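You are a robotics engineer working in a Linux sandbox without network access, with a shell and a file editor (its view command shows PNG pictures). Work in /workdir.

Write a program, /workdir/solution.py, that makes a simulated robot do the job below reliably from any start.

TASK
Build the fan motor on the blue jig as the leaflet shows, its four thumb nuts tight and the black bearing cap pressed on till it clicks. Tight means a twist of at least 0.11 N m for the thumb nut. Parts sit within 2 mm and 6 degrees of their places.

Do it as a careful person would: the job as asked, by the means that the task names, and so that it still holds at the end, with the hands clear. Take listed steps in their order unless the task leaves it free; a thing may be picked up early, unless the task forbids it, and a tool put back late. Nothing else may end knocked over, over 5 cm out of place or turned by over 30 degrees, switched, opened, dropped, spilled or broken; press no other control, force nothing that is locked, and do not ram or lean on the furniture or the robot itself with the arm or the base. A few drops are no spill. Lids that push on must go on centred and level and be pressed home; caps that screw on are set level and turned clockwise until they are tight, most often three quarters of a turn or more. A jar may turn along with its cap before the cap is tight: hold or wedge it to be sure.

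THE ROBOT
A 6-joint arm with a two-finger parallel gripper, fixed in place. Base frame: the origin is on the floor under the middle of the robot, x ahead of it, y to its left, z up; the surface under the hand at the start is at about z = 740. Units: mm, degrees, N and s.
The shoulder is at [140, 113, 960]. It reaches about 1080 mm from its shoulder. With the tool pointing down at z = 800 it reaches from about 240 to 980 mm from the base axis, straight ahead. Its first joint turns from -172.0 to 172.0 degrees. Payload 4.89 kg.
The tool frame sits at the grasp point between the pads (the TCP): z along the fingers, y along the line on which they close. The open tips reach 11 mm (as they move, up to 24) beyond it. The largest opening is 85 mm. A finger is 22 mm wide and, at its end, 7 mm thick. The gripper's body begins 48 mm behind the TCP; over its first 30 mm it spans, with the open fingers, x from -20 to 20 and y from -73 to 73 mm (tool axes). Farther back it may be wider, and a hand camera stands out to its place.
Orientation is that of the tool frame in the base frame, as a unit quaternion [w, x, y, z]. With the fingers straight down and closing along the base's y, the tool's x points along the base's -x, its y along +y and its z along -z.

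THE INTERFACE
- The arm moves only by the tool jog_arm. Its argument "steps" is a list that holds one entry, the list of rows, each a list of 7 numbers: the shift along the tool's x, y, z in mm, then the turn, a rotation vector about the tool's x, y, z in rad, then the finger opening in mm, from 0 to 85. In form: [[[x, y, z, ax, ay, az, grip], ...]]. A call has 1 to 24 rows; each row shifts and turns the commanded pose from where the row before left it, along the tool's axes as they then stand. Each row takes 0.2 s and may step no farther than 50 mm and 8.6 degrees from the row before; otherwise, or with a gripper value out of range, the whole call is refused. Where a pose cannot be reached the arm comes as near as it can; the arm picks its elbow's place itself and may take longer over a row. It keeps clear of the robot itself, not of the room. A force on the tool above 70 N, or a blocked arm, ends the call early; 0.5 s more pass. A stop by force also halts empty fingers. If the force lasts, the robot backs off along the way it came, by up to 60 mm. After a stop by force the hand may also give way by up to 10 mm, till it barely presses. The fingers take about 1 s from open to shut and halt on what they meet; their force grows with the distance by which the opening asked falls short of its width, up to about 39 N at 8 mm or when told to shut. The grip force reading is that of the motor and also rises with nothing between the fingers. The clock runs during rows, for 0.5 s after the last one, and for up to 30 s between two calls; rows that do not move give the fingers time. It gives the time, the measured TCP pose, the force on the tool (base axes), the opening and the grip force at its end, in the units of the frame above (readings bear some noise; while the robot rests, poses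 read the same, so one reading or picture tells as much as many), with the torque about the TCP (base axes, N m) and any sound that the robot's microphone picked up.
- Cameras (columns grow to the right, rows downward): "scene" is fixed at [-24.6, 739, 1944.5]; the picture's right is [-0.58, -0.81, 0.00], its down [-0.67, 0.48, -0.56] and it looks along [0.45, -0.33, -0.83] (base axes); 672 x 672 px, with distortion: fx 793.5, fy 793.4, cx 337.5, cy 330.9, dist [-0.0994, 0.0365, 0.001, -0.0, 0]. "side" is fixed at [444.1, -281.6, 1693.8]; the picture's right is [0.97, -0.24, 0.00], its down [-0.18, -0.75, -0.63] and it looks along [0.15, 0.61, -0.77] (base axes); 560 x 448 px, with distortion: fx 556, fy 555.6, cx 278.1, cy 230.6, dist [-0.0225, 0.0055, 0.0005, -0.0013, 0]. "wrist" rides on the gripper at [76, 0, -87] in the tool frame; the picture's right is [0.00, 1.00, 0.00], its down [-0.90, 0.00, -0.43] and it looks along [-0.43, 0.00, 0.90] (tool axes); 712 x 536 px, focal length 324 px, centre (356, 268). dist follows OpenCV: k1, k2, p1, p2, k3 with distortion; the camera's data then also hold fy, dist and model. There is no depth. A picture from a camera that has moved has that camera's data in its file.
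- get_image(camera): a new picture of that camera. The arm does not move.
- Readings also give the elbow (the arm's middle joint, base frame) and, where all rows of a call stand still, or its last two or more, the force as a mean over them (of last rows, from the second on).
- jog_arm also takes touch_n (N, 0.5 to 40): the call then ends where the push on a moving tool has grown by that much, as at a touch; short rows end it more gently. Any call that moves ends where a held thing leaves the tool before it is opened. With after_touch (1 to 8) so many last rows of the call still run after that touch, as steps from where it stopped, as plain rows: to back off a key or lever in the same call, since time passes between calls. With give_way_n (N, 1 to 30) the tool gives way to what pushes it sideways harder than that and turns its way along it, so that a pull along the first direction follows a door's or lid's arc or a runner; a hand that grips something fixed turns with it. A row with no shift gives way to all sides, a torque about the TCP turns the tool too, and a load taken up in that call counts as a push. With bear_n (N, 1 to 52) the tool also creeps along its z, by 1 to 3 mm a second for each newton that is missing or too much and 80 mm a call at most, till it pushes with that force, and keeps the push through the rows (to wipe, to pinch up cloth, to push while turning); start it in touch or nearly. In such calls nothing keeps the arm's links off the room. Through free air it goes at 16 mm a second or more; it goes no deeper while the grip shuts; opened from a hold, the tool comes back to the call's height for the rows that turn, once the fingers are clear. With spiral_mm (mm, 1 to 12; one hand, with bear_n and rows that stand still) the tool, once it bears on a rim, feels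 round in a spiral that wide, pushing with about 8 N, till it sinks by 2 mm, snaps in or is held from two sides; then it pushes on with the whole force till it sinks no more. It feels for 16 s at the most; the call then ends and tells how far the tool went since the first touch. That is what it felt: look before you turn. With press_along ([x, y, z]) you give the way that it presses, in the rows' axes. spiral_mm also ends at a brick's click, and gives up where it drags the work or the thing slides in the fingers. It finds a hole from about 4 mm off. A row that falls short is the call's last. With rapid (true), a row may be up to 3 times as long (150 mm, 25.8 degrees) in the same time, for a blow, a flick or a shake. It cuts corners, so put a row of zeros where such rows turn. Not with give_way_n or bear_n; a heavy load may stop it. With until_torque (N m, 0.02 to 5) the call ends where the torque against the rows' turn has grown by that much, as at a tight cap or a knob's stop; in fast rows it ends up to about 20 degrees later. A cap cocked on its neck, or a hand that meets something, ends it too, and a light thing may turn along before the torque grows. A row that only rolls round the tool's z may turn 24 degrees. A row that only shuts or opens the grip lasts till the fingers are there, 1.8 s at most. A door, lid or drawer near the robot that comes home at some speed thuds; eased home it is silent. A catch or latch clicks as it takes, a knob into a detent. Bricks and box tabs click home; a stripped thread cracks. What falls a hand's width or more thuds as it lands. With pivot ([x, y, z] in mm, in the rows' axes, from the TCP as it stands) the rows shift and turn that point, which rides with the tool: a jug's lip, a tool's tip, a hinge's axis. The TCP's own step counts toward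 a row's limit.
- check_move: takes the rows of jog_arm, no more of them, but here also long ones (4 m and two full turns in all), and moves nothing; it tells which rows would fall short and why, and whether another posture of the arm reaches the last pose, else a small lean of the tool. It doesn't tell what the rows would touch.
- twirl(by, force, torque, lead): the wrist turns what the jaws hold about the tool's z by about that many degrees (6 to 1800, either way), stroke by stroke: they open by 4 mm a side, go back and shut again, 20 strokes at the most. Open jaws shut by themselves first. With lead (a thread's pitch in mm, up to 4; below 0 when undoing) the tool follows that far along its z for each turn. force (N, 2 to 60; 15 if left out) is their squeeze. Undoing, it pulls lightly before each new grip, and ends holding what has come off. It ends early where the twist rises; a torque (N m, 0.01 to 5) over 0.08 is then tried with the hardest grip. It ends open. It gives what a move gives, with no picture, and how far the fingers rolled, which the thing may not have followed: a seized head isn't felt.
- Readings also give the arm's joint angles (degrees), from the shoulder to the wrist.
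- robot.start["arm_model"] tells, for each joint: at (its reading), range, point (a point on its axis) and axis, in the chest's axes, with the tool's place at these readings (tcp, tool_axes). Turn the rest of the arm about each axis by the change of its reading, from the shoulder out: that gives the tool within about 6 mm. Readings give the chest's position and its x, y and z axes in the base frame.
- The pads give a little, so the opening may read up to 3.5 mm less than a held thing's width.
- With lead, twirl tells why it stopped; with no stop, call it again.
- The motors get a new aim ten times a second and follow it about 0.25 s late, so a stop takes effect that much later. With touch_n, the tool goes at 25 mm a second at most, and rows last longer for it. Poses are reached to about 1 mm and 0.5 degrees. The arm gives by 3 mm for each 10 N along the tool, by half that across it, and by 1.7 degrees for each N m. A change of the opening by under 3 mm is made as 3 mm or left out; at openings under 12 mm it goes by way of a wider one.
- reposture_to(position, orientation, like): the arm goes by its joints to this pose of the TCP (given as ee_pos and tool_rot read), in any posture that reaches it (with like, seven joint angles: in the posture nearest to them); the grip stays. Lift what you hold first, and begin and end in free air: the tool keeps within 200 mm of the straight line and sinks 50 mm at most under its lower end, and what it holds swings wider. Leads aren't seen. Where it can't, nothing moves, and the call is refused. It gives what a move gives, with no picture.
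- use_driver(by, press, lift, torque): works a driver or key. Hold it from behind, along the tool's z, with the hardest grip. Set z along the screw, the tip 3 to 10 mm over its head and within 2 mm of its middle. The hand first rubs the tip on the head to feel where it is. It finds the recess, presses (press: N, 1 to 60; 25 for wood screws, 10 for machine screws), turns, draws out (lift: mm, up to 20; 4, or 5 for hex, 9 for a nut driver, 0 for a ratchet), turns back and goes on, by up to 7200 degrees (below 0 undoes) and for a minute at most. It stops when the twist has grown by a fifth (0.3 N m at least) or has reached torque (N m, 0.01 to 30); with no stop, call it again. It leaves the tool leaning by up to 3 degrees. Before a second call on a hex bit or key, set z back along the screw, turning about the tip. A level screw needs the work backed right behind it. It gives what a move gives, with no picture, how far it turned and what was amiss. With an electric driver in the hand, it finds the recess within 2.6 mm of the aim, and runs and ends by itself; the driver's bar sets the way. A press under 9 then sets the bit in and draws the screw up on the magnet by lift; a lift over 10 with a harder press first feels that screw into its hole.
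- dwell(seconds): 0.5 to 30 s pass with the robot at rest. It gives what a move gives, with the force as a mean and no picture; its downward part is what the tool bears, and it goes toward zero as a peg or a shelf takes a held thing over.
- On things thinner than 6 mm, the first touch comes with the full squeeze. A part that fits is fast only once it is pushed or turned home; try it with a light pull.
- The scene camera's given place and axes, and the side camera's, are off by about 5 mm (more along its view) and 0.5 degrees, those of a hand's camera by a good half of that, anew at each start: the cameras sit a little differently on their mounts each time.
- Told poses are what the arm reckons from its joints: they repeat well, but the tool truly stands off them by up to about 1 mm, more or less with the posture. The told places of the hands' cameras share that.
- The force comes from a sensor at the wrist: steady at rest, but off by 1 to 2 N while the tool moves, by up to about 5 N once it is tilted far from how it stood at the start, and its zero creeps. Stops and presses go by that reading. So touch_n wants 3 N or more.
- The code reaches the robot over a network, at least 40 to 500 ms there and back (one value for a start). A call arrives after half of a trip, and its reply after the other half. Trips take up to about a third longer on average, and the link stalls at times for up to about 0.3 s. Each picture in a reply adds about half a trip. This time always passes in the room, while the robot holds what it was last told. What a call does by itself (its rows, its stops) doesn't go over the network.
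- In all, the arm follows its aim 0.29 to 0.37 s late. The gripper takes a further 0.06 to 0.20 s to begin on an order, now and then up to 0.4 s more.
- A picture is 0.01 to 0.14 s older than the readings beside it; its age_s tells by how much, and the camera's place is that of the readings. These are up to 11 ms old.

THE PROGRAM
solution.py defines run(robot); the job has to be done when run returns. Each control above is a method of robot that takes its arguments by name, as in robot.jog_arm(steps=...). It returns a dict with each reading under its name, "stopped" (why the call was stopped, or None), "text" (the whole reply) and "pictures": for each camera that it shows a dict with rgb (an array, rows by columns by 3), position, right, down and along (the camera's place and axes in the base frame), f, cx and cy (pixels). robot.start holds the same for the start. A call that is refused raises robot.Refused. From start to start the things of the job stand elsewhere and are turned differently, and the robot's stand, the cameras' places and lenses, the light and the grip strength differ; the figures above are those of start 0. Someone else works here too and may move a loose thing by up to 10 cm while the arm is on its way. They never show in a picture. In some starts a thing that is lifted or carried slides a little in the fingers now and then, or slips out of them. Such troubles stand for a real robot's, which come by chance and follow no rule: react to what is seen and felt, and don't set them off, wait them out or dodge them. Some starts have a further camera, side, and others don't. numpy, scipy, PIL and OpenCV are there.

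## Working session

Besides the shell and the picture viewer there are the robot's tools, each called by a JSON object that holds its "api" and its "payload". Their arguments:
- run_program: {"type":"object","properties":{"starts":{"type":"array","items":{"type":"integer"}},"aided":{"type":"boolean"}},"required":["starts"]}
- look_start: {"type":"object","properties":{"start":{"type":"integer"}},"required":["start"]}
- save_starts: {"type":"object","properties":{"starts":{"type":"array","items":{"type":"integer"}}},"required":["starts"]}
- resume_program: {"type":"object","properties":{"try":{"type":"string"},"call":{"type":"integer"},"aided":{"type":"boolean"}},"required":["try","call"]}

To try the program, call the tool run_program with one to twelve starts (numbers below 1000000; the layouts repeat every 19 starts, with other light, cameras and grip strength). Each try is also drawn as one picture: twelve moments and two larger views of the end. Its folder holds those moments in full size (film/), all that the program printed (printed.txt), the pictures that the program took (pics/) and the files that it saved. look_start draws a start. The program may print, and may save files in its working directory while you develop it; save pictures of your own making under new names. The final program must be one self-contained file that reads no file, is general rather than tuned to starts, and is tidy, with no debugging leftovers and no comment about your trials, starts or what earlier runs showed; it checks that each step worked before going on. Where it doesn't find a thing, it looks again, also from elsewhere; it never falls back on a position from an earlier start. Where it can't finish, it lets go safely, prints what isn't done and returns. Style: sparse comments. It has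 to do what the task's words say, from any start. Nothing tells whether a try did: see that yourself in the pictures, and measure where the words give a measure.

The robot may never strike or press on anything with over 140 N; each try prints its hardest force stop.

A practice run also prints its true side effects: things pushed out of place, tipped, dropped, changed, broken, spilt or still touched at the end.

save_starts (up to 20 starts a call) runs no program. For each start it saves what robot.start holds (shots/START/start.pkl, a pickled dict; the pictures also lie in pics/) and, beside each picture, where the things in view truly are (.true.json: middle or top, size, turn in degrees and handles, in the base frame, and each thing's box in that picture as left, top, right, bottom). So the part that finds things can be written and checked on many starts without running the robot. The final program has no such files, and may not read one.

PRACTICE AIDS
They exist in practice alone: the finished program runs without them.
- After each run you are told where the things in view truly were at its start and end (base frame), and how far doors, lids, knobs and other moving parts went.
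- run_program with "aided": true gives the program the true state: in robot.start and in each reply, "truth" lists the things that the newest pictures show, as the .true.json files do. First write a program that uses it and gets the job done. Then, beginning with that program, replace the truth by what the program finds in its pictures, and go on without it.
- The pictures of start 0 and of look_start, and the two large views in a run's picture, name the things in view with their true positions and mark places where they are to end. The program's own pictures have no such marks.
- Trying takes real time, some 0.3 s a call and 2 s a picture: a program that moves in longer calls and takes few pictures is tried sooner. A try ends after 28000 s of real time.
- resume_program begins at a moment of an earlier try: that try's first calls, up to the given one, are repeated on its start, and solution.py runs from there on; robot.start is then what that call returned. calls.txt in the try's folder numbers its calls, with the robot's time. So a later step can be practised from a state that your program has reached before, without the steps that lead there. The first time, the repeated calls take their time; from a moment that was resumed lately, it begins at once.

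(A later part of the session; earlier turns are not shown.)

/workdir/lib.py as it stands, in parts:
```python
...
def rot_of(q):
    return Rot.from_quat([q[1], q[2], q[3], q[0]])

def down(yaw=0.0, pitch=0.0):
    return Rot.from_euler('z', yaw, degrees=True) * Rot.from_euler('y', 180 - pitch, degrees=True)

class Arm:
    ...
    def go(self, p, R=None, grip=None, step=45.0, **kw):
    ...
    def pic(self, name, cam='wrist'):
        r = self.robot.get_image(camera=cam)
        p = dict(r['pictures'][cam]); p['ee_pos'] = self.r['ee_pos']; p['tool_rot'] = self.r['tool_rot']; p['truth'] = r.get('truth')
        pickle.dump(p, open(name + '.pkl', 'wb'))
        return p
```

{"api": "run_program", "payload": {"starts": [0], "aided": true}}

```text
start 0: the program ran to its end; ended at 83 s after 57 calls; force stops 0; side effects: none; picture: runs/002_start0/film.png
truly, at the start (base frame, mm): motor jig middle [670.0, 365.0, 752.0], turned -90.0 degrees; rear end shield middle [568.0, 571.0, 776.0], turned -95.0 degrees; wound stator middle [676.0, 561.0, 762.0], turned -95.0 degrees; rotor middle [706.0, 120.0, 798.0], turned -90.0 degrees; spacer sleeve middle [706.0, 182.0, 749.0], turned -90.0 degrees; front end shield middle [685.0, 656.0, 754.0], turned -95.0 degrees; felt oil ring middle [558.0, 693.0, 750.0], turned -95.0 degrees; bronze bush middle [640.0, 182.0, 753.0], turned -90.0 degrees; felt oil ring middle [597.0, 641.0, 750.0], turned -95.0 degrees; bronze bush middle [640.0, 120.0, 753.0], turned -90.0 degrees; bearing cap middle [706.0, 58.0, 754.0], turned -90.0 degrees; thumb nut middle [574.0, 182.0, 751.0], turned -90.0 degrees; thumb nut middle [574.0, 120.0, 751.0], turned -90.0 degrees; thumb nut middle [574.0, 58.0, 751.0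], turned -90.0 degrees; thumb nut middle [640.0, 58.0, 751.0], turned -90.0 degrees; rotor tray middle [640.0, 120.0, 751.0], turned -90.0 degrees
truly, at the end (base frame, mm): motor jig middle [670.0, 365.0, 752.0], turned -90.0 degrees; rear end shield middle [569.0, 570.0, 776.0], turned -97.0 degrees; wound stator middle [676.0, 561.0, 762.0], turned -95.0 degrees; rotor middle [706.0, 120.0, 798.0], turned -90.0 degrees; spacer sleeve middle [706.0, 182.0, 749.0], turned -90.0 degrees; front end shield middle [685.0, 656.0, 754.0], turned -95.0 degrees; felt oil ring middle [558.0, 693.0, 750.0], turned -95.0 degrees; bronze bush middle [640.0, 182.0, 753.0], turned -90.0 degrees; felt oil ring middle [597.0, 641.0, 750.0], turned -95.0 degrees; bronze bush middle [640.0, 120.0, 753.0], turned -90.0 degrees; bearing cap middle [706.0, 58.0, 754.0], turned -90.0 degrees; thumb nut middle [574.0, 182.0, 751.0], turned -90.0 degrees; thumb nut middle [574.0, 120.0, 751.0], turned -90.0 degrees; thumb nut middle [574.0, 58.0, 751.0], turned -90.0 degrees; thumb nut middle [640.0, 58.0, 751.0], turned -90.0 degrees; rotor tray middle [640.0, 120.0, 751.0], turned -90.0 degrees
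14.0], 'yaw': -90.0, 'tilt': 0, 'foot_top_z': [744.0, 758.0]}, {'name': 'thumb nut', 'centre': [574.0, 58.0, 751.0], 'size': [19.0, 18.0, 14.0], 'yaw': -90.0, 'tilt': 0, 'foot_top_z': [744.0, 758.0]}, {'name': 'thumb nut', 'centre': [640.0, 58.0, 751.0], 'size': [19.0, 18.0, 14.0], 'yaw': -90.0, 'tilt': 0, 'foot_top_z': [744.0, 758.0]}, {'name': 'rotor tray', 'centre': [640.0, 120.0, 751.0], 'size': [220.0, 240.0, 22.0], 'yaw': -90.0, 'tilt': 0, 'foot_top_z': [740.0, 762.0]}]
t: 2.6
ee_pos: [600.3, 101.0, 1000.3]
tool_rot: [0.0, 0.0, 1.0, -0.002]
force: [0.2, -0.3, -0.1]
wrist_torque: [0.04, 0.01, 0.0]
gripper_width: 85.2
grasp_force: 0.1
joint angles: [-3.5, 9.0, 0.0, 101.6, 110.6, 90.2, -3.5]
elbow: [127.0, 2.9, 1380.1]
joints allow a turn about the tool's z of: [170.0, -170.0]
chest position: [0.0, 0.0, 960.2]
chest axes: [[1.0, 0.0001, 0.0], [-0.0001, 1.0, 0.0], [0.0, 0.0, 1.0]] ['stopped', 'text', 't', 'ee_pos', 'tool_rot', 'force', 'wrist_torque', 'gripper_width', 'grasp_force', 'joint angles', 'elbow', "joints allow a turn about the tool's z of", 'chest position', 'chest axes', 'truth', 'pictures'] []
0 [881.4 489.4 951.9] [882.3, 489.8, 952.5] [0.314, -0.084, 0.945, 0.027]
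1 [901.5 376.2 951.9] [901.9, 377.8, 951.9] [0.315, -0.084, 0.945, 0.026]
2 [921.7 263.  951.9] [921.7, 264.5, 952.7] [0.315, -0.084, 0.945, 0.027]
3 [841.1 479.4 872. ] [841.4, 480.0, 872.2] [0.315, -0.084, 0.945, 0.026]
4 [861.3 366.2 872. ] [861.4, 366.5, 873.1] [0.315, -0.084, 0.945, 0.027]
5 [881.5 252.9 872. ] [881.7, 253.3, 873.4] [0.315, -0.084, 0.945, 0.027]
6 [812.1 472.1 830. ] [812.4, 472.9, 830.6] [0.315, -0.083, 0.945, 0.026]
7 [832.2 358.9 830. ] [832.7, 359.7, 831.6] [0.315, -0.084, 0.945, 0.027]
8 [852.4 245.7 830. ] [853.3, 246.8, 831.9] [0.315, -0.084, 0.945, 0.027]
jig [670. 365. 810.] [670.4, 366.1, 811.0] [-0.003, -0.002, 1.0, -0.002] 35.0
rear [568. 571. 835.] [568.5, 571.4, 836.4] [-0.002, -0.002, 1.0, -0.002] 42.5
stator [676. 561. 810.] [676.4, 561.8, 811.4] [-0.003, -0.001, 1.0, -0.002] 47.6
front [685. 656. 810.] [685.2, 656.7, 812.0] [-0.001, -0.001, 1.0, -0.001] 53.1
felt [597. 641. 810.] [597.8, 641.8, 813.5] [0.0, -0.001, 1.0, -0.003] 58.2
rotor [706. 120. 880.] [706.9, 121.0, 882.3] [-0.001, -0.001, 1.0, -0.001] 65.1
bush [640. 182. 810.] [640.5, 183.5, 811.9] [-0.002, -0.001, 1.0, -0.001] 70.1
nut [574. 120. 810.] [575.0, 121.1, 812.6] [-0.002, -0.001, 1.0, -0.001] 75.3
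cap [706.  58. 830.] [706.9, 59.2, 831.9] [-0.001, -0.001, 1.0, -0.001] 80.7
```

```bash
cd /workdir; ls runs/002_start0 runs/002_start0/*/ | head -80; head -30 runs/002_start0/calls.txt; python3 -c "
import pickle,cv2,numpy as np
L=lambda n:pickle.load(open(f'runs/002_start0/{n}.pkl','rb'))['rgb'][:,:,::-1]
cv2.imwrite('m.png',np.vstack([np.hstack([L(f'leaf{i*3+j}') for j in range(3)]) for i in range(3)]))
N=['jig','rear','stator','front','felt','rotor','bush','nut','cap']
cv2.imwrite('m2.png',np.vstack([np.hstack([L(N[i*3+j]) for j in range(3)]) for i in range(3)]))
"
```

```text
runs/002_start0:
bush.pkl
calls.txt
cap.pkl
felt.pkl
film
film.png
front.pkl
jig.pkl
leaf0.pkl
leaf1.pkl
leaf2.pkl
leaf3.pkl
leaf4.pkl
leaf5.pkl
leaf6.pkl
leaf7.pkl
leaf8.pkl
nut.pkl
pics
printed.txt
rear.pkl
rotor.pkl
solution.py
stator.pkl

runs/002_start0/film/:
00_0s.png
01_7s.png
02_18s.png
03_23s.png
04_31s.png
05_43s.png
06_48s.png
07_58s.png
08_64s.png
09_70s.png
10_81s.png
11_83s.png

runs/002_start0/pics/:
000_scene.json
000_scene.png
000_side.json
000_side.png
000_wrist.json
000_wrist.png
004_wrist.json
004_wrist.png
006_wrist.json
006_wrist.png
009_wrist.json
009_wrist.png
011_wrist.json
011_wrist.png
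014_wrist.json
014_wrist.png
016_wrist.json
016_wrist.png
019_wrist.json
019_wrist.png
021_wrist.json
021_wrist.png
023_wrist.json
023_wrist.png
029_wrist.json
029_wrist.png
035_wrist.json
035_wrist.png
040_wrist.json
040_wrist.png
045_wrist.json
045_wrist.png
050_wrist.json
050_wrist.png
055_wrist.json
055_wrist.png
060_wrist.json
060_wrist.png
065_wrist.json
1 2.6 s jog_arm
2 6.8 s jog_arm
3 7.2 s get_image
4 9.9 s jog_arm
5 10.3 s get_image
6 12.2 s jog_arm
7 12.5 s get_image
8 15.8 s jog_arm
9 16.2 s get_image
10 18.1 s jog_arm
11 18.5 s get_image
12 20.4 s jog_arm
13 20.8 s get_image
14 23.2 s jog_arm
15 23.7 s get_image
16 25.6 s jog_arm
17 25.9 s get_image
18 27.8 s jog_arm
19 28.2 s get_image
20 30.7 s jog_arm
21 32.1 s jog_arm
22 33.5 s jog_arm
23 35.0 s jog_arm
24 35.4 s get_image
25 37.0 s jog_arm
26 40.2 s jog_arm
27 42.5 s jog_arm
28 42.9 s get_image
29 44.6 s jog_arm
30 46.2 s jog_arm
```

View /workdir/m.png

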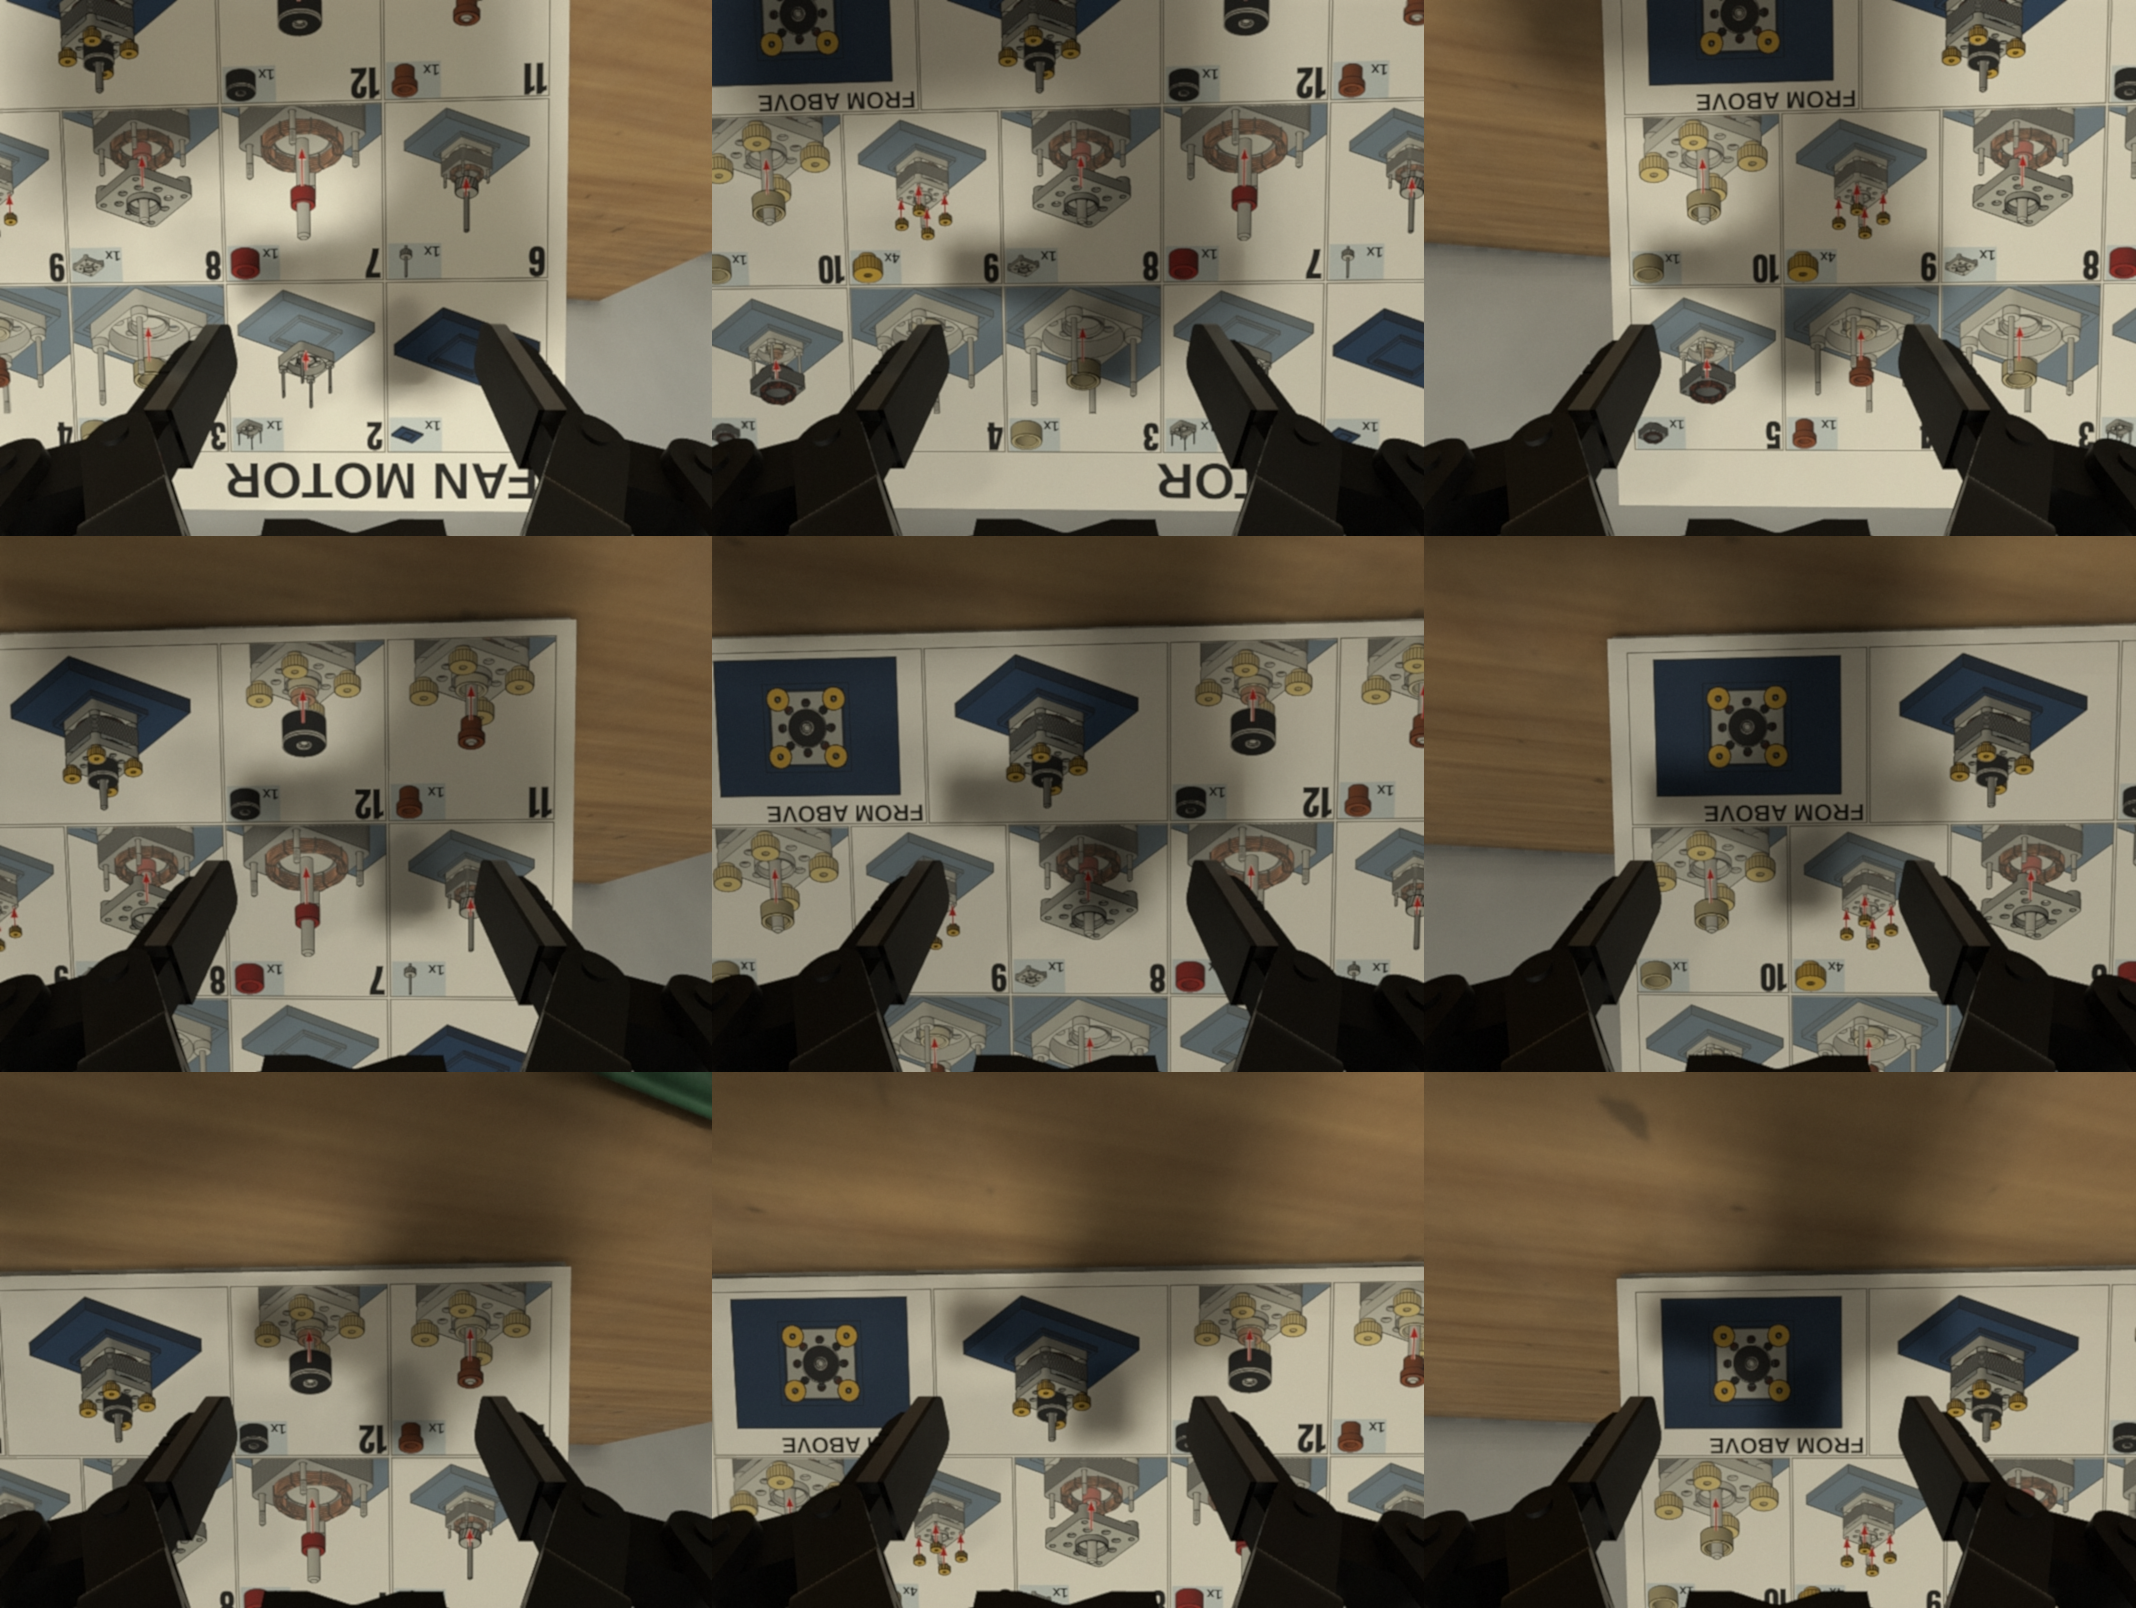

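View /workdir/m2.png

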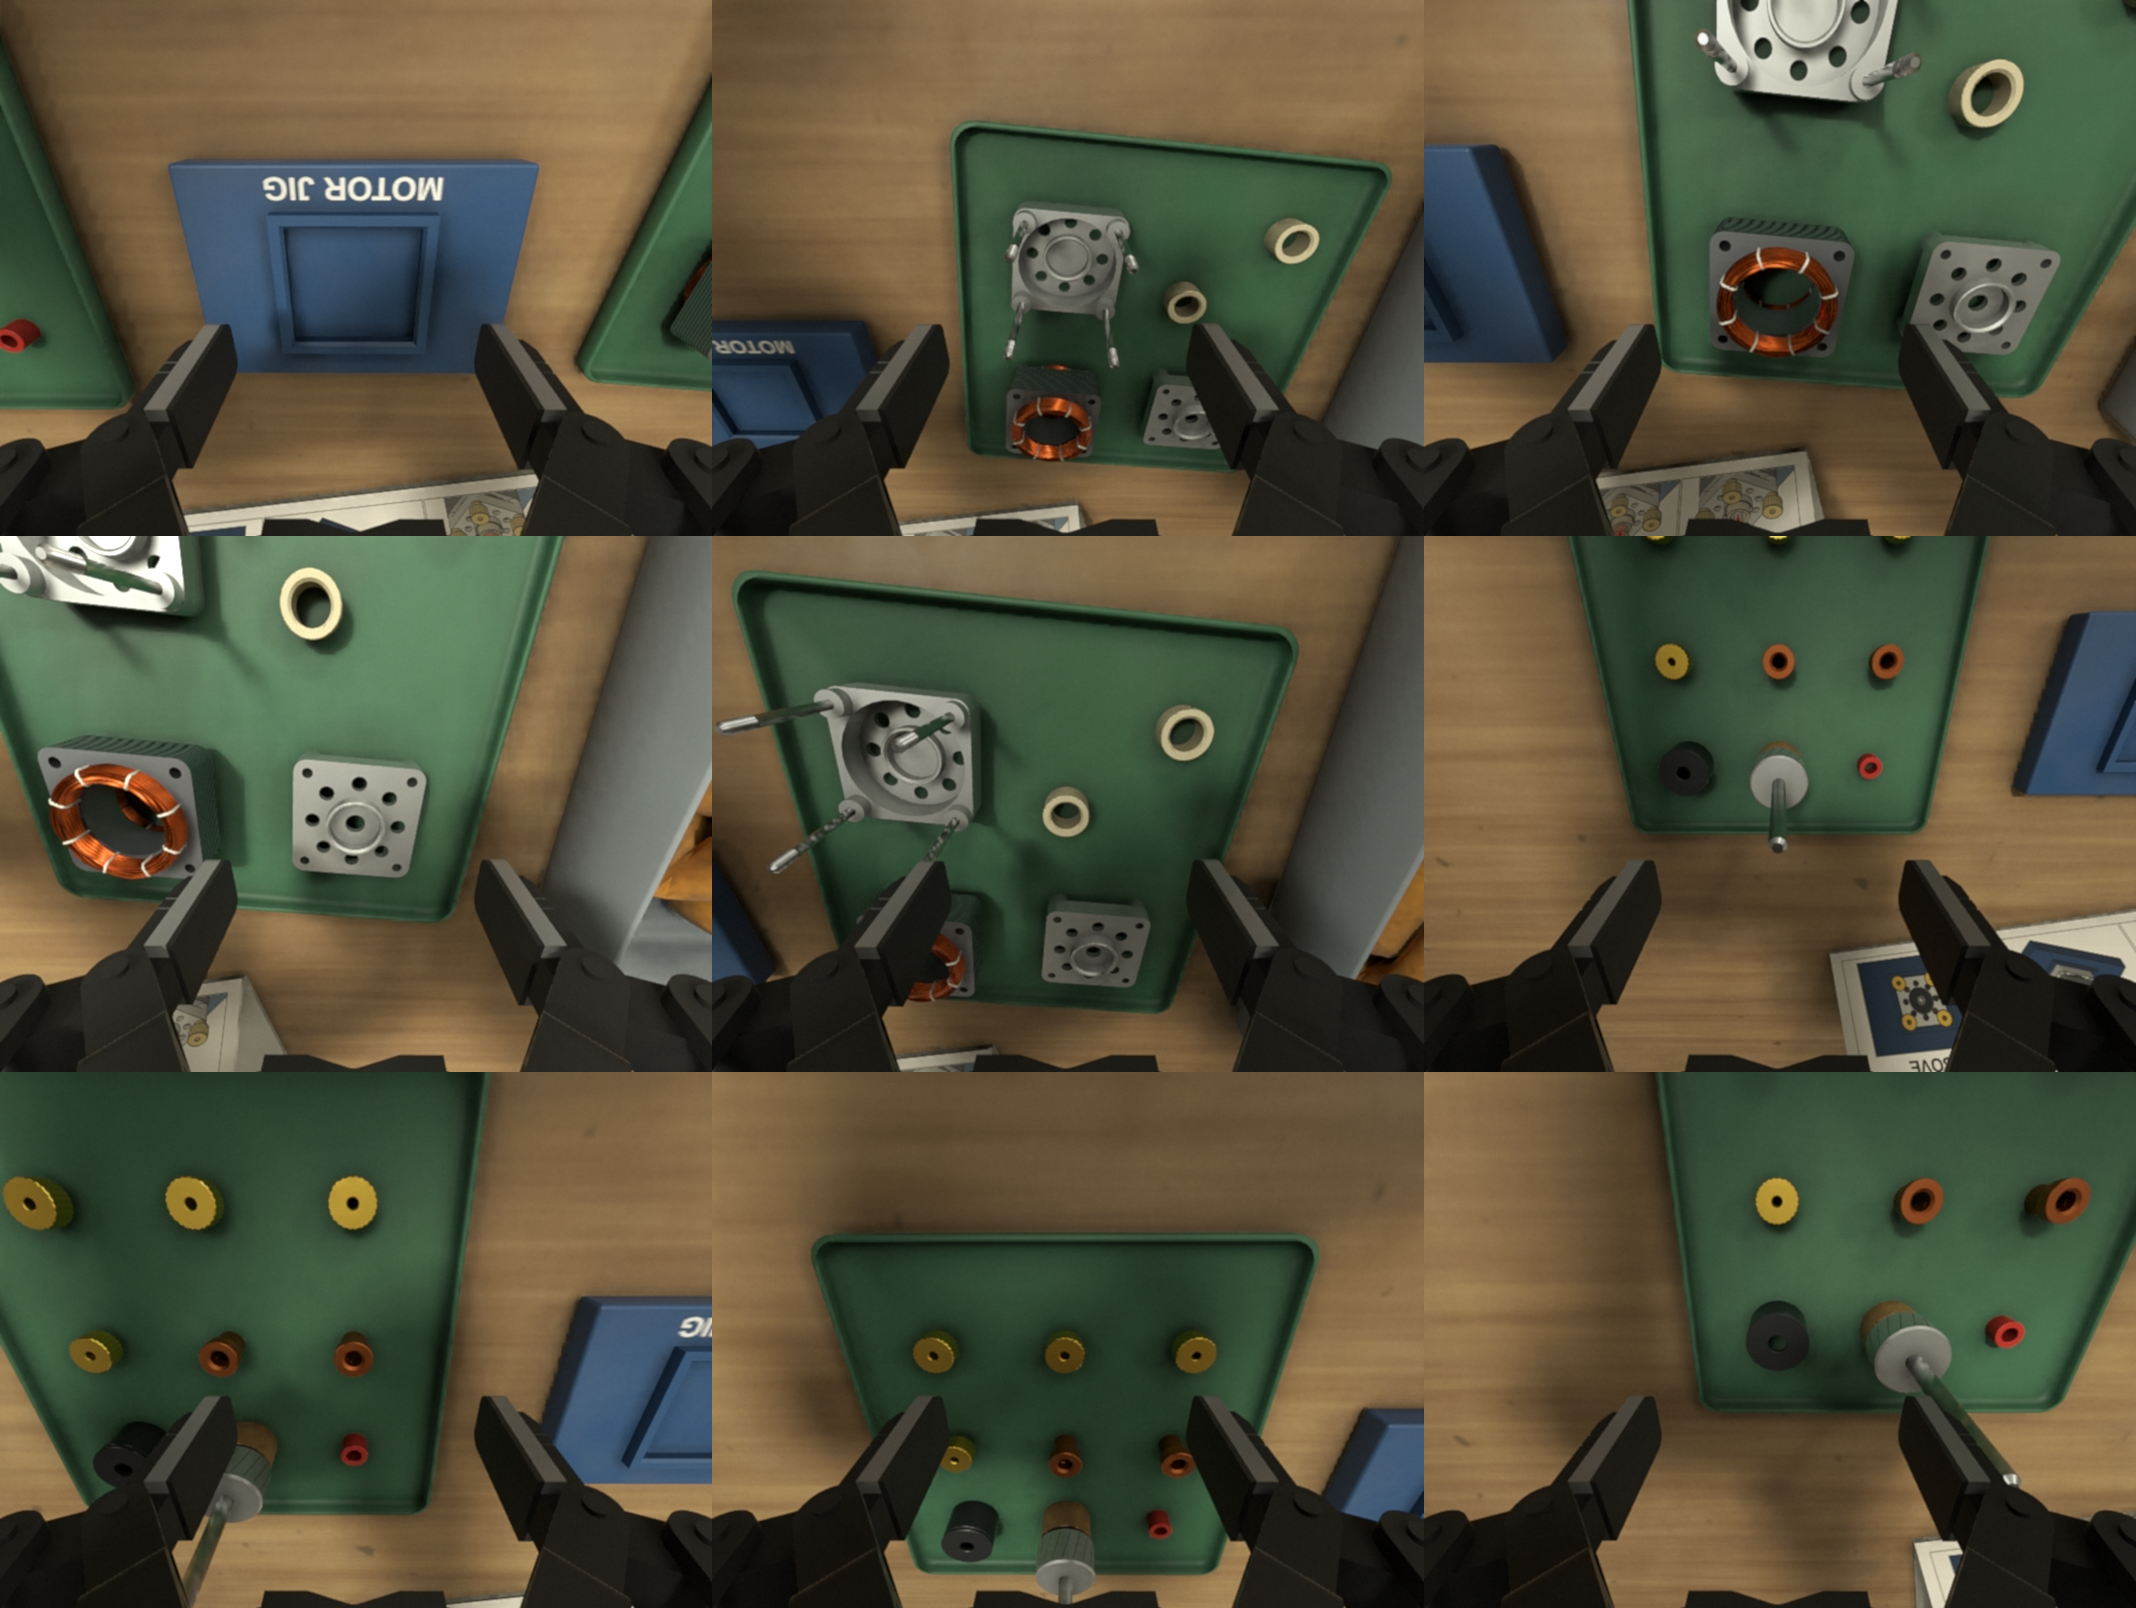

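```bash
cd /workdir; python3 -c "
import pickle,cv2,numpy as np
L=lambda n:pickle.load(open(f'runs/002_start0/{n}.pkl','rb'))['rgb'][:,:,::-1]
def C(n,x,y):
    c=L(n)[y-90:y+90,x-85:x+85][::-1,::-1].astype(float)
    c=np.clip(c/np.percentile(c,95)*240,0,255).astype(np.uint8)
    return cv2.resize(c,None,fx=2.6,fy=2.6,interpolation=cv2.INTER_CUBIC)
T=[C('leaf0',305,365),C('leaf1',370,365),C('leaf2',435,365),C('leaf2',280,365),C('leaf0',470,190),C('leaf0',302,190),C('leaf1',370,190),C('leaf1',208,190),C('leaf2',280,190),C('leaf3',472,190),C('leaf3',305,195),C('leaf4',335,195)]
cv2.imwrite('m.png',np.vstack([np.hstack(T[i*4:i*4+4]) for i in range(3)]))
"
```

```text
(no output)
```

View /workdir/m.png

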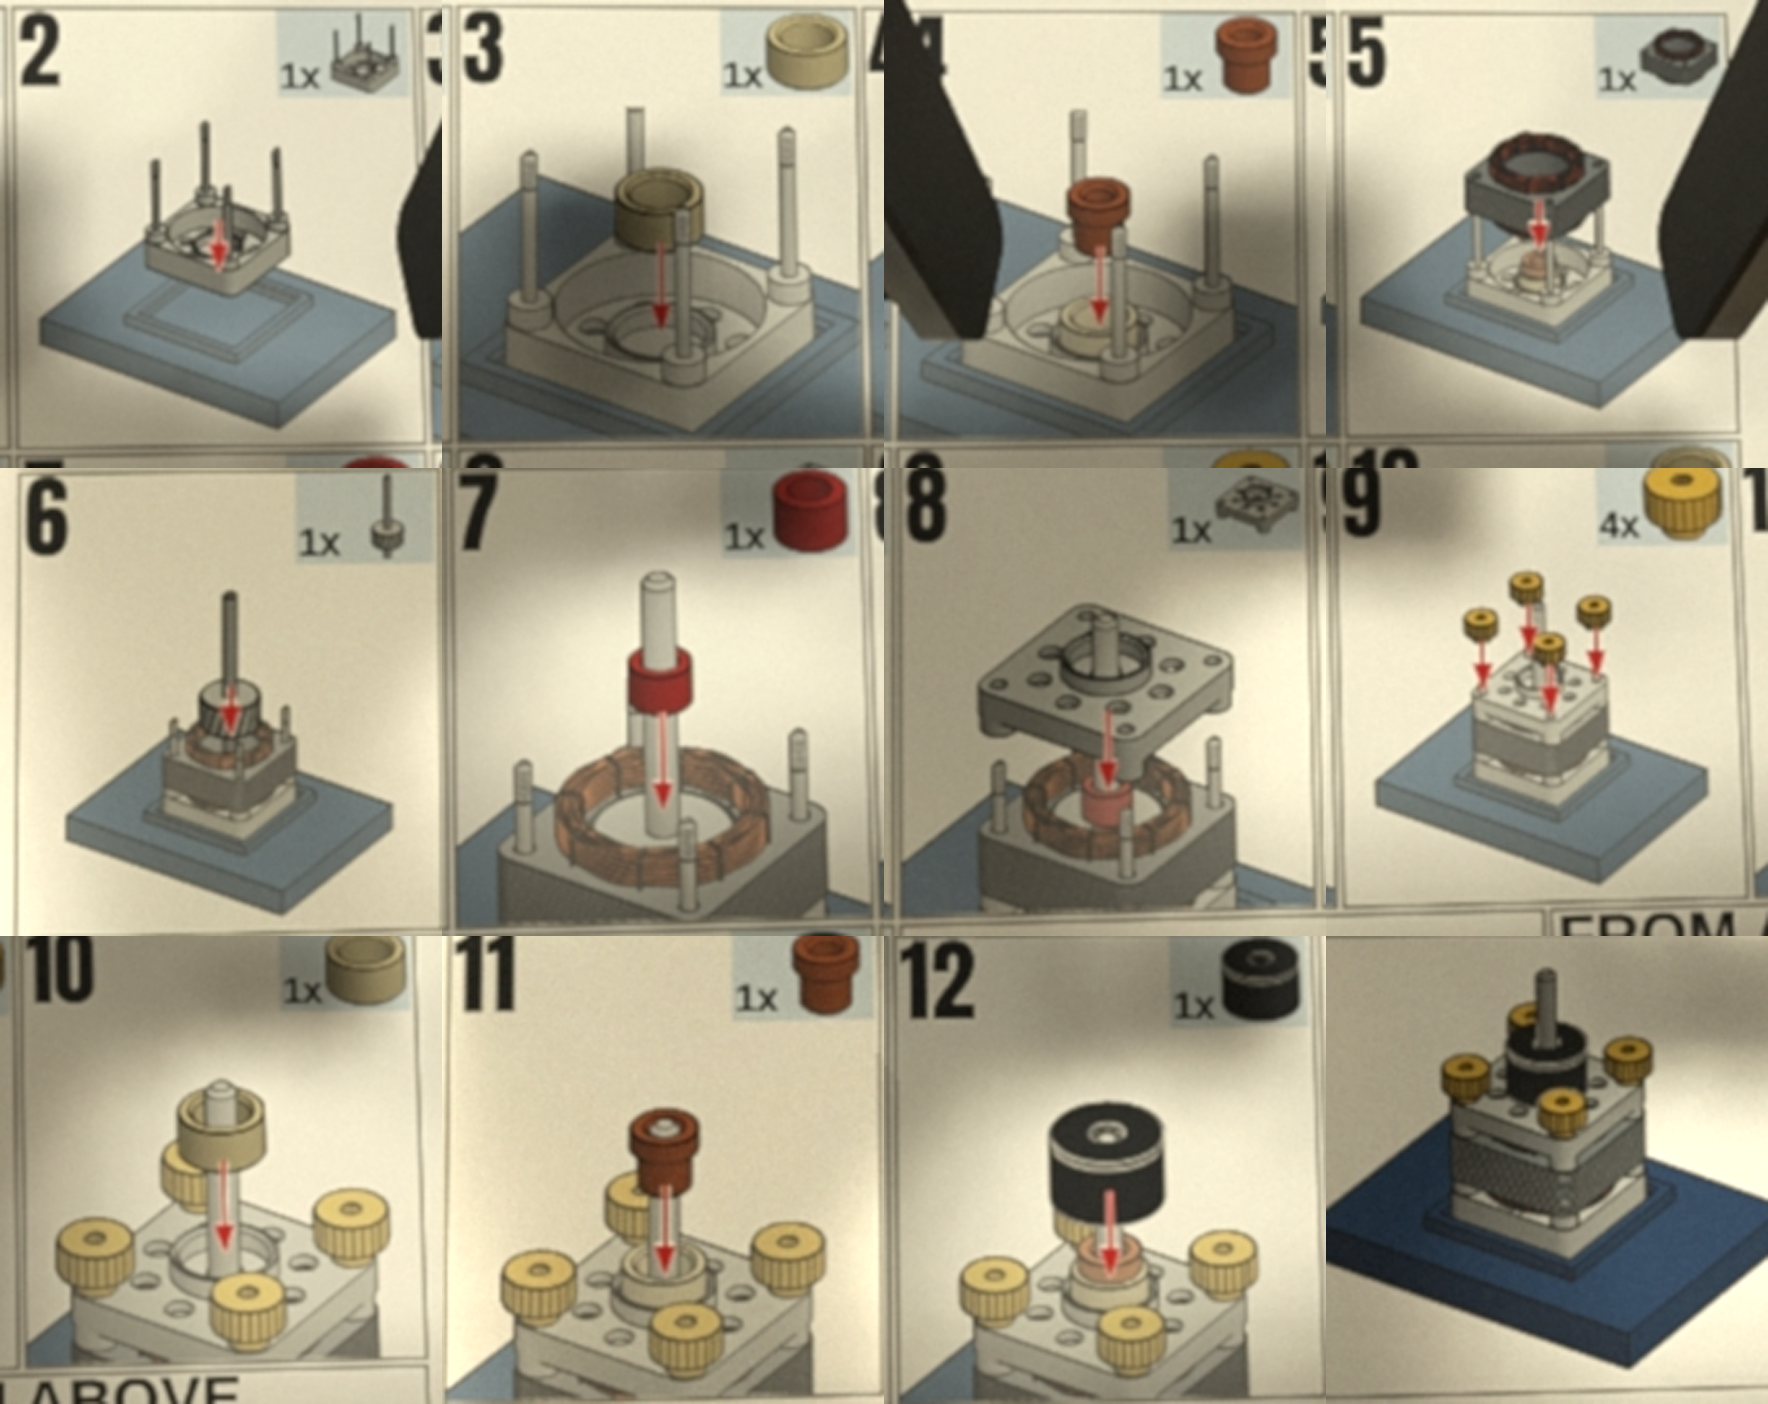

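```bash
cd /workdir; cat lib.py > solution.py; cat >> solution.py <<'E'

def run(robot):
    a = Arm(robot)
    T = {}
    for t in robot.start['truth']: T.setdefault(t['name'], []).append(np.array(t['centre']))
    J = T['motor jig'][0]
    def err():
        r = a.r
        return (np.array(r['ee_pos']) - a.p).round(1), np.degrees((rot_of(r['tool_rot']) * a.R.inv()).as_rotvec()).round(2), r['t'], r['force']
    a.go([J[0], J[1], 950], down())
    k = 0
    for yaw, off, z in ((0, 0, 950), (0, 0, 880), (0, 30, 810), (0, 0, 810), (60, 20, 810), (120, 20, 810), (165, 20, 810), (-60, 20, 810), (-120, 20, 810), (0, 20, 810)):
        R = down(yaw)
        p = np.array([J[0], J[1], z]) + R.apply([-off, 0, 0])
        a.go(p, R)
        print(k, yaw, *err())
        if k in (2, 4):
            for i in range(2):
                a.r = robot.dwell(seconds=0.5); print('  dwell', *err())
        pp = a.pic(f'jig{k}'); k += 1
        print('   ', pp['position'], pp['right'], pp['along'], pp['age_s'])
    for d in ([0.3, 0, 0], [0.3, 0, 0], [-0.3, 0, 0], [0, 0.3, 0], [0, -1, 0], [0, 0, -1], [0, 0, -5], [0, 0, 5]):
        a.go(a.p + d); print('small', d, *err())
    for g in (60, 40, 25, 15, 0, 85):
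        a.go(a.p, grip=g); a.r = robot.dwell(seconds=0.5); print(g, a.r['gripper_width'], a.r['grasp_force'], a.r['t']); a.pic(f'grip{g}')
    views = [('rear', T['rear end shield'][0], 840), ('stator', T['wound stator'][0], 840), ('front', T['front end shield'][0], 840), ('rotor', T['rotor'][0], 885), ('bush', T['bronze bush'][0], 800)]
    for nm, c, z in views:
        a.go([a.p[0], a.p[1], 900]); a.go([c[0], c[1], 900])
        for i, (off, yaw) in enumerate(((0, 0), (60, 0), (-50, 0))):
            if nm == 'bush' and off > 0: continue
            a.go([c[0] + off, c[1], z], down(yaw)); a.pic(f'{nm}{i}')
        a.go([c[0] - 30, c[1], 900]); a.go([c[0] - 45, c[1], 835 if nm != 'bush' else 815], down(0, 40)); a.pic(f'{nm}3')
        a.go([c[0] - 45, c[1], 900], down())
E
```

```text
(no output)
```

{"api": "run_program", "payload": {"starts": [0], "aided": true}}

```text
start 0: the program ran to its end; ended at 154 s after 109 calls; force stops 0; side effects: none; picture: runs/003_start0/film.png
truly, at the start (base frame, mm): motor jig middle [670.0, 365.0, 752.0], turned -90.0 degrees; rear end shield middle [568.0, 571.0, 776.0], turned -95.0 degrees; wound stator middle [676.0, 561.0, 762.0], turned -95.0 degrees; rotor middle [706.0, 120.0, 798.0], turned -90.0 degrees; spacer sleeve middle [706.0, 182.0, 749.0], turned -90.0 degrees; front end shield middle [685.0, 656.0, 754.0], turned -95.0 degrees; felt oil ring middle [558.0, 693.0, 750.0], turned -95.0 degrees; bronze bush middle [640.0, 182.0, 753.0], turned -90.0 degrees; felt oil ring middle [597.0, 641.0, 750.0], turned -95.0 degrees; bronze bush middle [640.0, 120.0, 753.0], turned -90.0 degrees; bearing cap middle [706.0, 58.0, 754.0], turned -90.0 degrees; thumb nut middle [574.0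, 182.0, 751.0], turned -90.0 degrees; thumb nut middle [574.0, 120.0, 751.0], turned -90.0 degrees; thumb nut middle [574.0, 58.0, 751.0], turned -90.0 degrees; thumb nut middle [640.0, 58.0, 751.0], turned -90.0 degrees; rotor tray middle [640.0, 120.0, 751.0], turned -90.0 degrees
truly, at the end (base frame, mm): motor jig middle [670.0, 365.0, 752.0], turned -90.0 degrees; rear end shield middle [568.0, 571.0, 776.0], turned -95.0 degrees; wound stator middle [676.0, 561.0, 762.0], turned -95.0 degrees; rotor middle [706.0, 120.0, 798.0], turned -90.0 degrees; spacer sleeve middle [706.0, 182.0, 749.0], turned -90.0 degrees; front end shield middle [685.0, 656.0, 754.0], turned -95.0 degrees; felt oil ring middle [558.0, 693.0, 750.0], turned -95.0 degrees; bronze bush middle [640.0, 182.0, 753.0], turned -90.0 degrees; felt oil ring middle [597.0, 641.0, 750.0], turned -95.0 degrees; bronze bush middle [640.0, 120.0, 753.0], turned -90.0 degrees; bearing cap middle [706.0, 58.0, 754.0], turned -90.0 degrees; thumb nut middle [574.0, 182.0, 751.0], turned -90.0 degrees; thumb nut middle [574.0, 120.0, 751.0], turned -90.0 degrees; thumb nut middle [574.0, 58.0, 751.0], turned -90.0 degrees; thumb nut middle [640.0, 58.0, 751.0], turned -90.0 degrees; orange t-shirt middle [628.0, 870.0, 769.0], its own corners (two of the hem, then the upper outer ends) [[629.0, 784.0, 746.0], [661.0, 868.0, 758.0], [529.0, 847.0, 745.0], [702.0, 854.0, 745.0]], the middle of its top edge [541.0, 935.0, 747.0], 19% lying open
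36.9] [-2.0e-04  1.0e+00 -1.4e-03] [ 0.4307 -0.0013 -0.9025] 0.089
1 0 [-0.2  1.1  1. ] [-0.11  0.   -0.  ] 8.8 [0.1, 0.1, 0.3]
    [592.7 366.2 966.8] [-0.      1.     -0.0015] [ 0.431  -0.0013 -0.9024] 0.097
2 0 [0.1 0.4 0.6] [-0.11  0.11 -0.  ] 10.8 [-0.1, -0.5, 0.4]
  dwell [0.  0.5 0.8] [-0.11  0.   -0.  ] 12.2 [-0.3, -0.5, 0.5]
  dwell [0.  0.5 0.8] [-0.11  0.   -0.  ] 13.6 [0.0, -0.2, 0.7]
    [622.7 365.8 897. ] [-5.0e-04  1.0e+00 -1.7e-03] [ 0.431  -0.0013 -0.9024] 0.07
3 0 [-0.5  0.6  0.6] [-0.11 -0.11 -0.  ] 15.5 [0.4, -0.3, 0.2]
    [592.6 366.  897.2] [-1.0e-04  1.0e+00 -1.7e-03] [ 0.431  -0.0014 -0.9024] 0.07
4 60 [-0.5  0.6  0.5] [-0.06  0.1   0.26] 18.8 [-0.2, 0.2, 0.0]
  dwell [-0.4  0.6  0.8] [-0.06  0.1   0.1 ] 20.2 [-0.3, 0.3, 0.2]
  dwell [-0.4  0.6  0.8] [-0.06  0.1   0.1 ] 21.6 [-0.4, 0.1, 0.1]
    [640.8 317.2 897.5] [-8.667e-01  4.989e-01 -3.000e-04] [ 0.2139  0.3711 -0.9036] 0.098
5 120 [-0.9  1.3  0.5] [-0.06 -0.1  -0.1 ] 24.9 [0.4, -0.5, -0.3]
    [696.4 317.3 897.2] [-8.676e-01 -4.973e-01 -4.000e-04] [-0.213   0.3723 -0.9033] 0.098
6 165 [0.2 0.9 0.5] [ 0.1  -0.13 -0.06] 27.7 [0.8, 0.0, -0.1]
    [723.5 351.3 896.6] [-2.587e-01 -9.660e-01 -8.000e-04] [-0.4146  0.1118 -0.9031] 0.093
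7 -60 [-23.6  19.4   0.7] [ 1.8000e-01  5.0000e-02 -1.0402e+02] 30.4 [0.4, -0.3, 0.0]
    [729.1 388.1 897.4] [ 2.754e-01 -9.614e-01 -6.000e-04] [-0.4128 -0.1176 -0.9032] 0.088
8 -120 [ 1.4 38.6  0.3] [ 7.0000e-02 -1.1000e-01 -1.0405e+02] 33.6 [0.2, -0.9, -0.1]
    [715.7 333.6 897.4] [-6.934e-01 -7.206e-01  2.000e-04] [-0.3091  0.2971 -0.9035] 0.082
9 0 [-24.    5.7   0.5] [   0.33   -0.33 -163.9 ] 36.8 [0.3, 0.1, -0.4]
    [738.1 392.7 897.5] [ 0.2771 -0.9608  0.0076] [-0.4068 -0.1244 -0.905 ] 0.098
small [0.3, 0, 0] [-24.3   5.8   0.4] [   0.5   -0.5 -163.9] 38.7 [0.6, 0.1, -0.2]
small [0.3, 0, 0] [-24.6   5.8   0.4] [   0.5   -0.5 -163.9] 40.0 [0.3, -0.1, -0.3]
small [-0.3, 0, 0] [-24.3   5.8   0.4] [   0.5   -0.5 -163.9] 41.2 [0.3, -0.2, 0.0]
small [0, 0.3, 0] [-24.3   5.5   0.4] [   0.5   -0.5 -163.9] 42.4 [0.5, -0.1, -0.1]
small [0, -1, 0] [-25.1   7.1   0.6] [   0.5   -0.5 -163.9] 43.7 [0.2, 0.1, 0.5]
small [0, 0, -1] [-25.3   7.2   0.5] [   0.5   -0.5 -163.9] 44.9 [0.1, -0.4, 0.0]
small [0, 0, -5] [-25.1   7.1   0.6] [   0.5   -0.5 -163.9] 46.1 [0.4, -0.2, -0.2]
small [0, 0, 5] [-25.1   7.2   0.8] [   0.5   -0.5 -163.9] 47.4 [0.2, 0.0, -0.1]
60 60.3 0.0 50.5
40 40.5 0.0 54.1
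25 25.2 0.0 57.8
15 15.3 0.0 61.4
0 0.0 28.6 65.1
85 85.2 0.0 69.6
```

```bash
cd /workdir; cat > lib.py <<'E'
import numpy as np, cv2, pickle
from scipy.spatial.transform import Rotation as Rot

def rot_of(q):
    return Rot.from_quat([q[1], q[2], q[3], q[0]])

def down(yaw=0.0, pitch=0.0):
    return Rot.from_euler('z', yaw, degrees=True) * Rot.from_euler('y', 180 - pitch, degrees=True)

def yaw_of(R):
    y = R.apply([0, 1, 0])
    return float(np.degrees(np.arctan2(-y[0], y[1])))

class Arm:
    def __init__(self, robot):
        self.robot = robot
        self.r = robot.start
        self.grip = 85.0
    @property
    def p(self): return np.array(self.r['ee_pos'], float)
    @property
    def R(self): return rot_of(self.r['tool_rot'])
    @property
    def yaw(self): return yaw_of(self.R)
    def go(self, p, yaw=None, pitch=0, grip=None, step=45.0, **kw):
        p = np.array(p, float)
        y0 = self.yaw
        yaw = y0 if yaw is None else yaw
        if grip is not None: self.grip = grip
        R1 = down(yaw, pitch)
        lean0 = (down(y0).inv() * self.R).as_rotvec(); lean1 = (down(yaw).inv() * R1).as_rotvec()
        n = int(max(1, np.ceil(np.linalg.norm(p - self.p) / step), np.ceil(np.hypot(yaw - y0, np.degrees(np.linalg.norm(lean1 - lean0))) / 8.0)))
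        rows = []; cur = self.R; d = (p - self.p) / n
        for i in range(1, n + 1):
            nxt = down(y0 + (yaw - y0) * i / n) * Rot.from_rotvec(lean0 + (lean1 - lean0) * i / n)
            rows.append([*map(float, cur.inv().apply(d)), *map(float, (cur.inv() * nxt).as_rotvec()), float(self.grip)])
            cur = nxt
        self.aim = (p, R1)
        for i in range(0, len(rows), 24):
            self.r = self.robot.jog_arm(steps=[rows[i:i + 24]], **kw)
            if self.r['stopped']:
                print('stopped', self.r['stopped'])
                break
        return self.r
    def pic(self, name, cam='wrist'):
        r = self.robot.get_image(camera=cam)
        p = dict(r['pictures'][cam]); p['ee_pos'] = r.get('ee_pos', self.r['ee_pos']); p['tool_rot'] = r.get('tool_rot', self.r['tool_rot']); p['truth'] = r.get('truth'); p['keys'] = list(r); p['width'] = self.r['gripper_width']
        pickle.dump(p, open(name + '.pkl', 'wb'))
        return p
E
cat lib.py > solution.py; cat >> solution.py <<'E'

def run(robot):
    a = Arm(robot)
    T = {}
    for t in robot.start['truth']: T.setdefault(t['name'], []).append(np.array(t['centre']))
    J = T['motor jig'][0]
    def err():
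        r = a.r
        return (a.p - a.aim[0]).round(1), np.degrees((a.R * a.aim[1].inv()).as_rotvec()).round(2), r['t']
    a.go([J[0], J[1], 950], 0)
    k = 0
    for yaw, off, z in ((0, 0, 950), (0, 0, 880), (0, 30, 810), (0, 0, 810), (60, 20, 810), (120, 20, 810), (165, 20, 810), (-60, 20, 810), (-120, 20, 810), (0, 20, 810)):
        p = np.array([J[0], J[1], z]) + down(yaw).apply([-off, 0, 0])
        a.go(p, yaw)
        print(k, yaw, *err())
        a.r = robot.dwell(seconds=0.5)
        pp = a.pic(f'jig{k}'); k += 1
    print(pp['keys'])
    for i, d in enumerate(([0.3, 0, 0], [0.3, 0, 0], [0.3, 0, 0], [-0.3, 0, 0], [-0.3, 0, 0], [0, 0.3, 0], [0, 0.3, 0], [0, -1, 0], [0, 0, -1], [0, 0, -5], [0, 0, 5])):
        a.r = robot.jog_arm(steps=[[d + [0, 0, 0, 85]]]); print('small', d, a.p, a.pic(f'small{i}')['position'])
    for g in (60, 40, 25, 15, 0, 85):
        a.go(a.p, grip=g); a.r = robot.dwell(seconds=0.5); a.pic(f'grip{g}')
    views = [('rear', T['rear end shield'][0], 840), ('stator', T['wound stator'][0], 840), ('front', T['front end shield'][0], 840), ('rotor', T['rotor'][0], 885), ('bush', T['bronze bush'][0], 800)]
    for nm, c, z in views:
        a.go([a.p[0], a.p[1], 900]); a.go([c[0], c[1], 900])
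        for i, (off, yaw) in enumerate(((0, 0), (60, 0), (-50, 0))):
            if nm == 'bush' and off > 0: continue
            a.go([c[0] + off, c[1], z], yaw); a.pic(f'{nm}{i}')
        a.go([c[0] - 30, c[1], 900]); a.go([c[0] - 45, c[1], 835 if nm != 'bush' else 815], 0, 40); a.pic(f'{nm}3')
        a.go([c[0] - 45, c[1], 900], 0)
E
```

```text
(no output)
```

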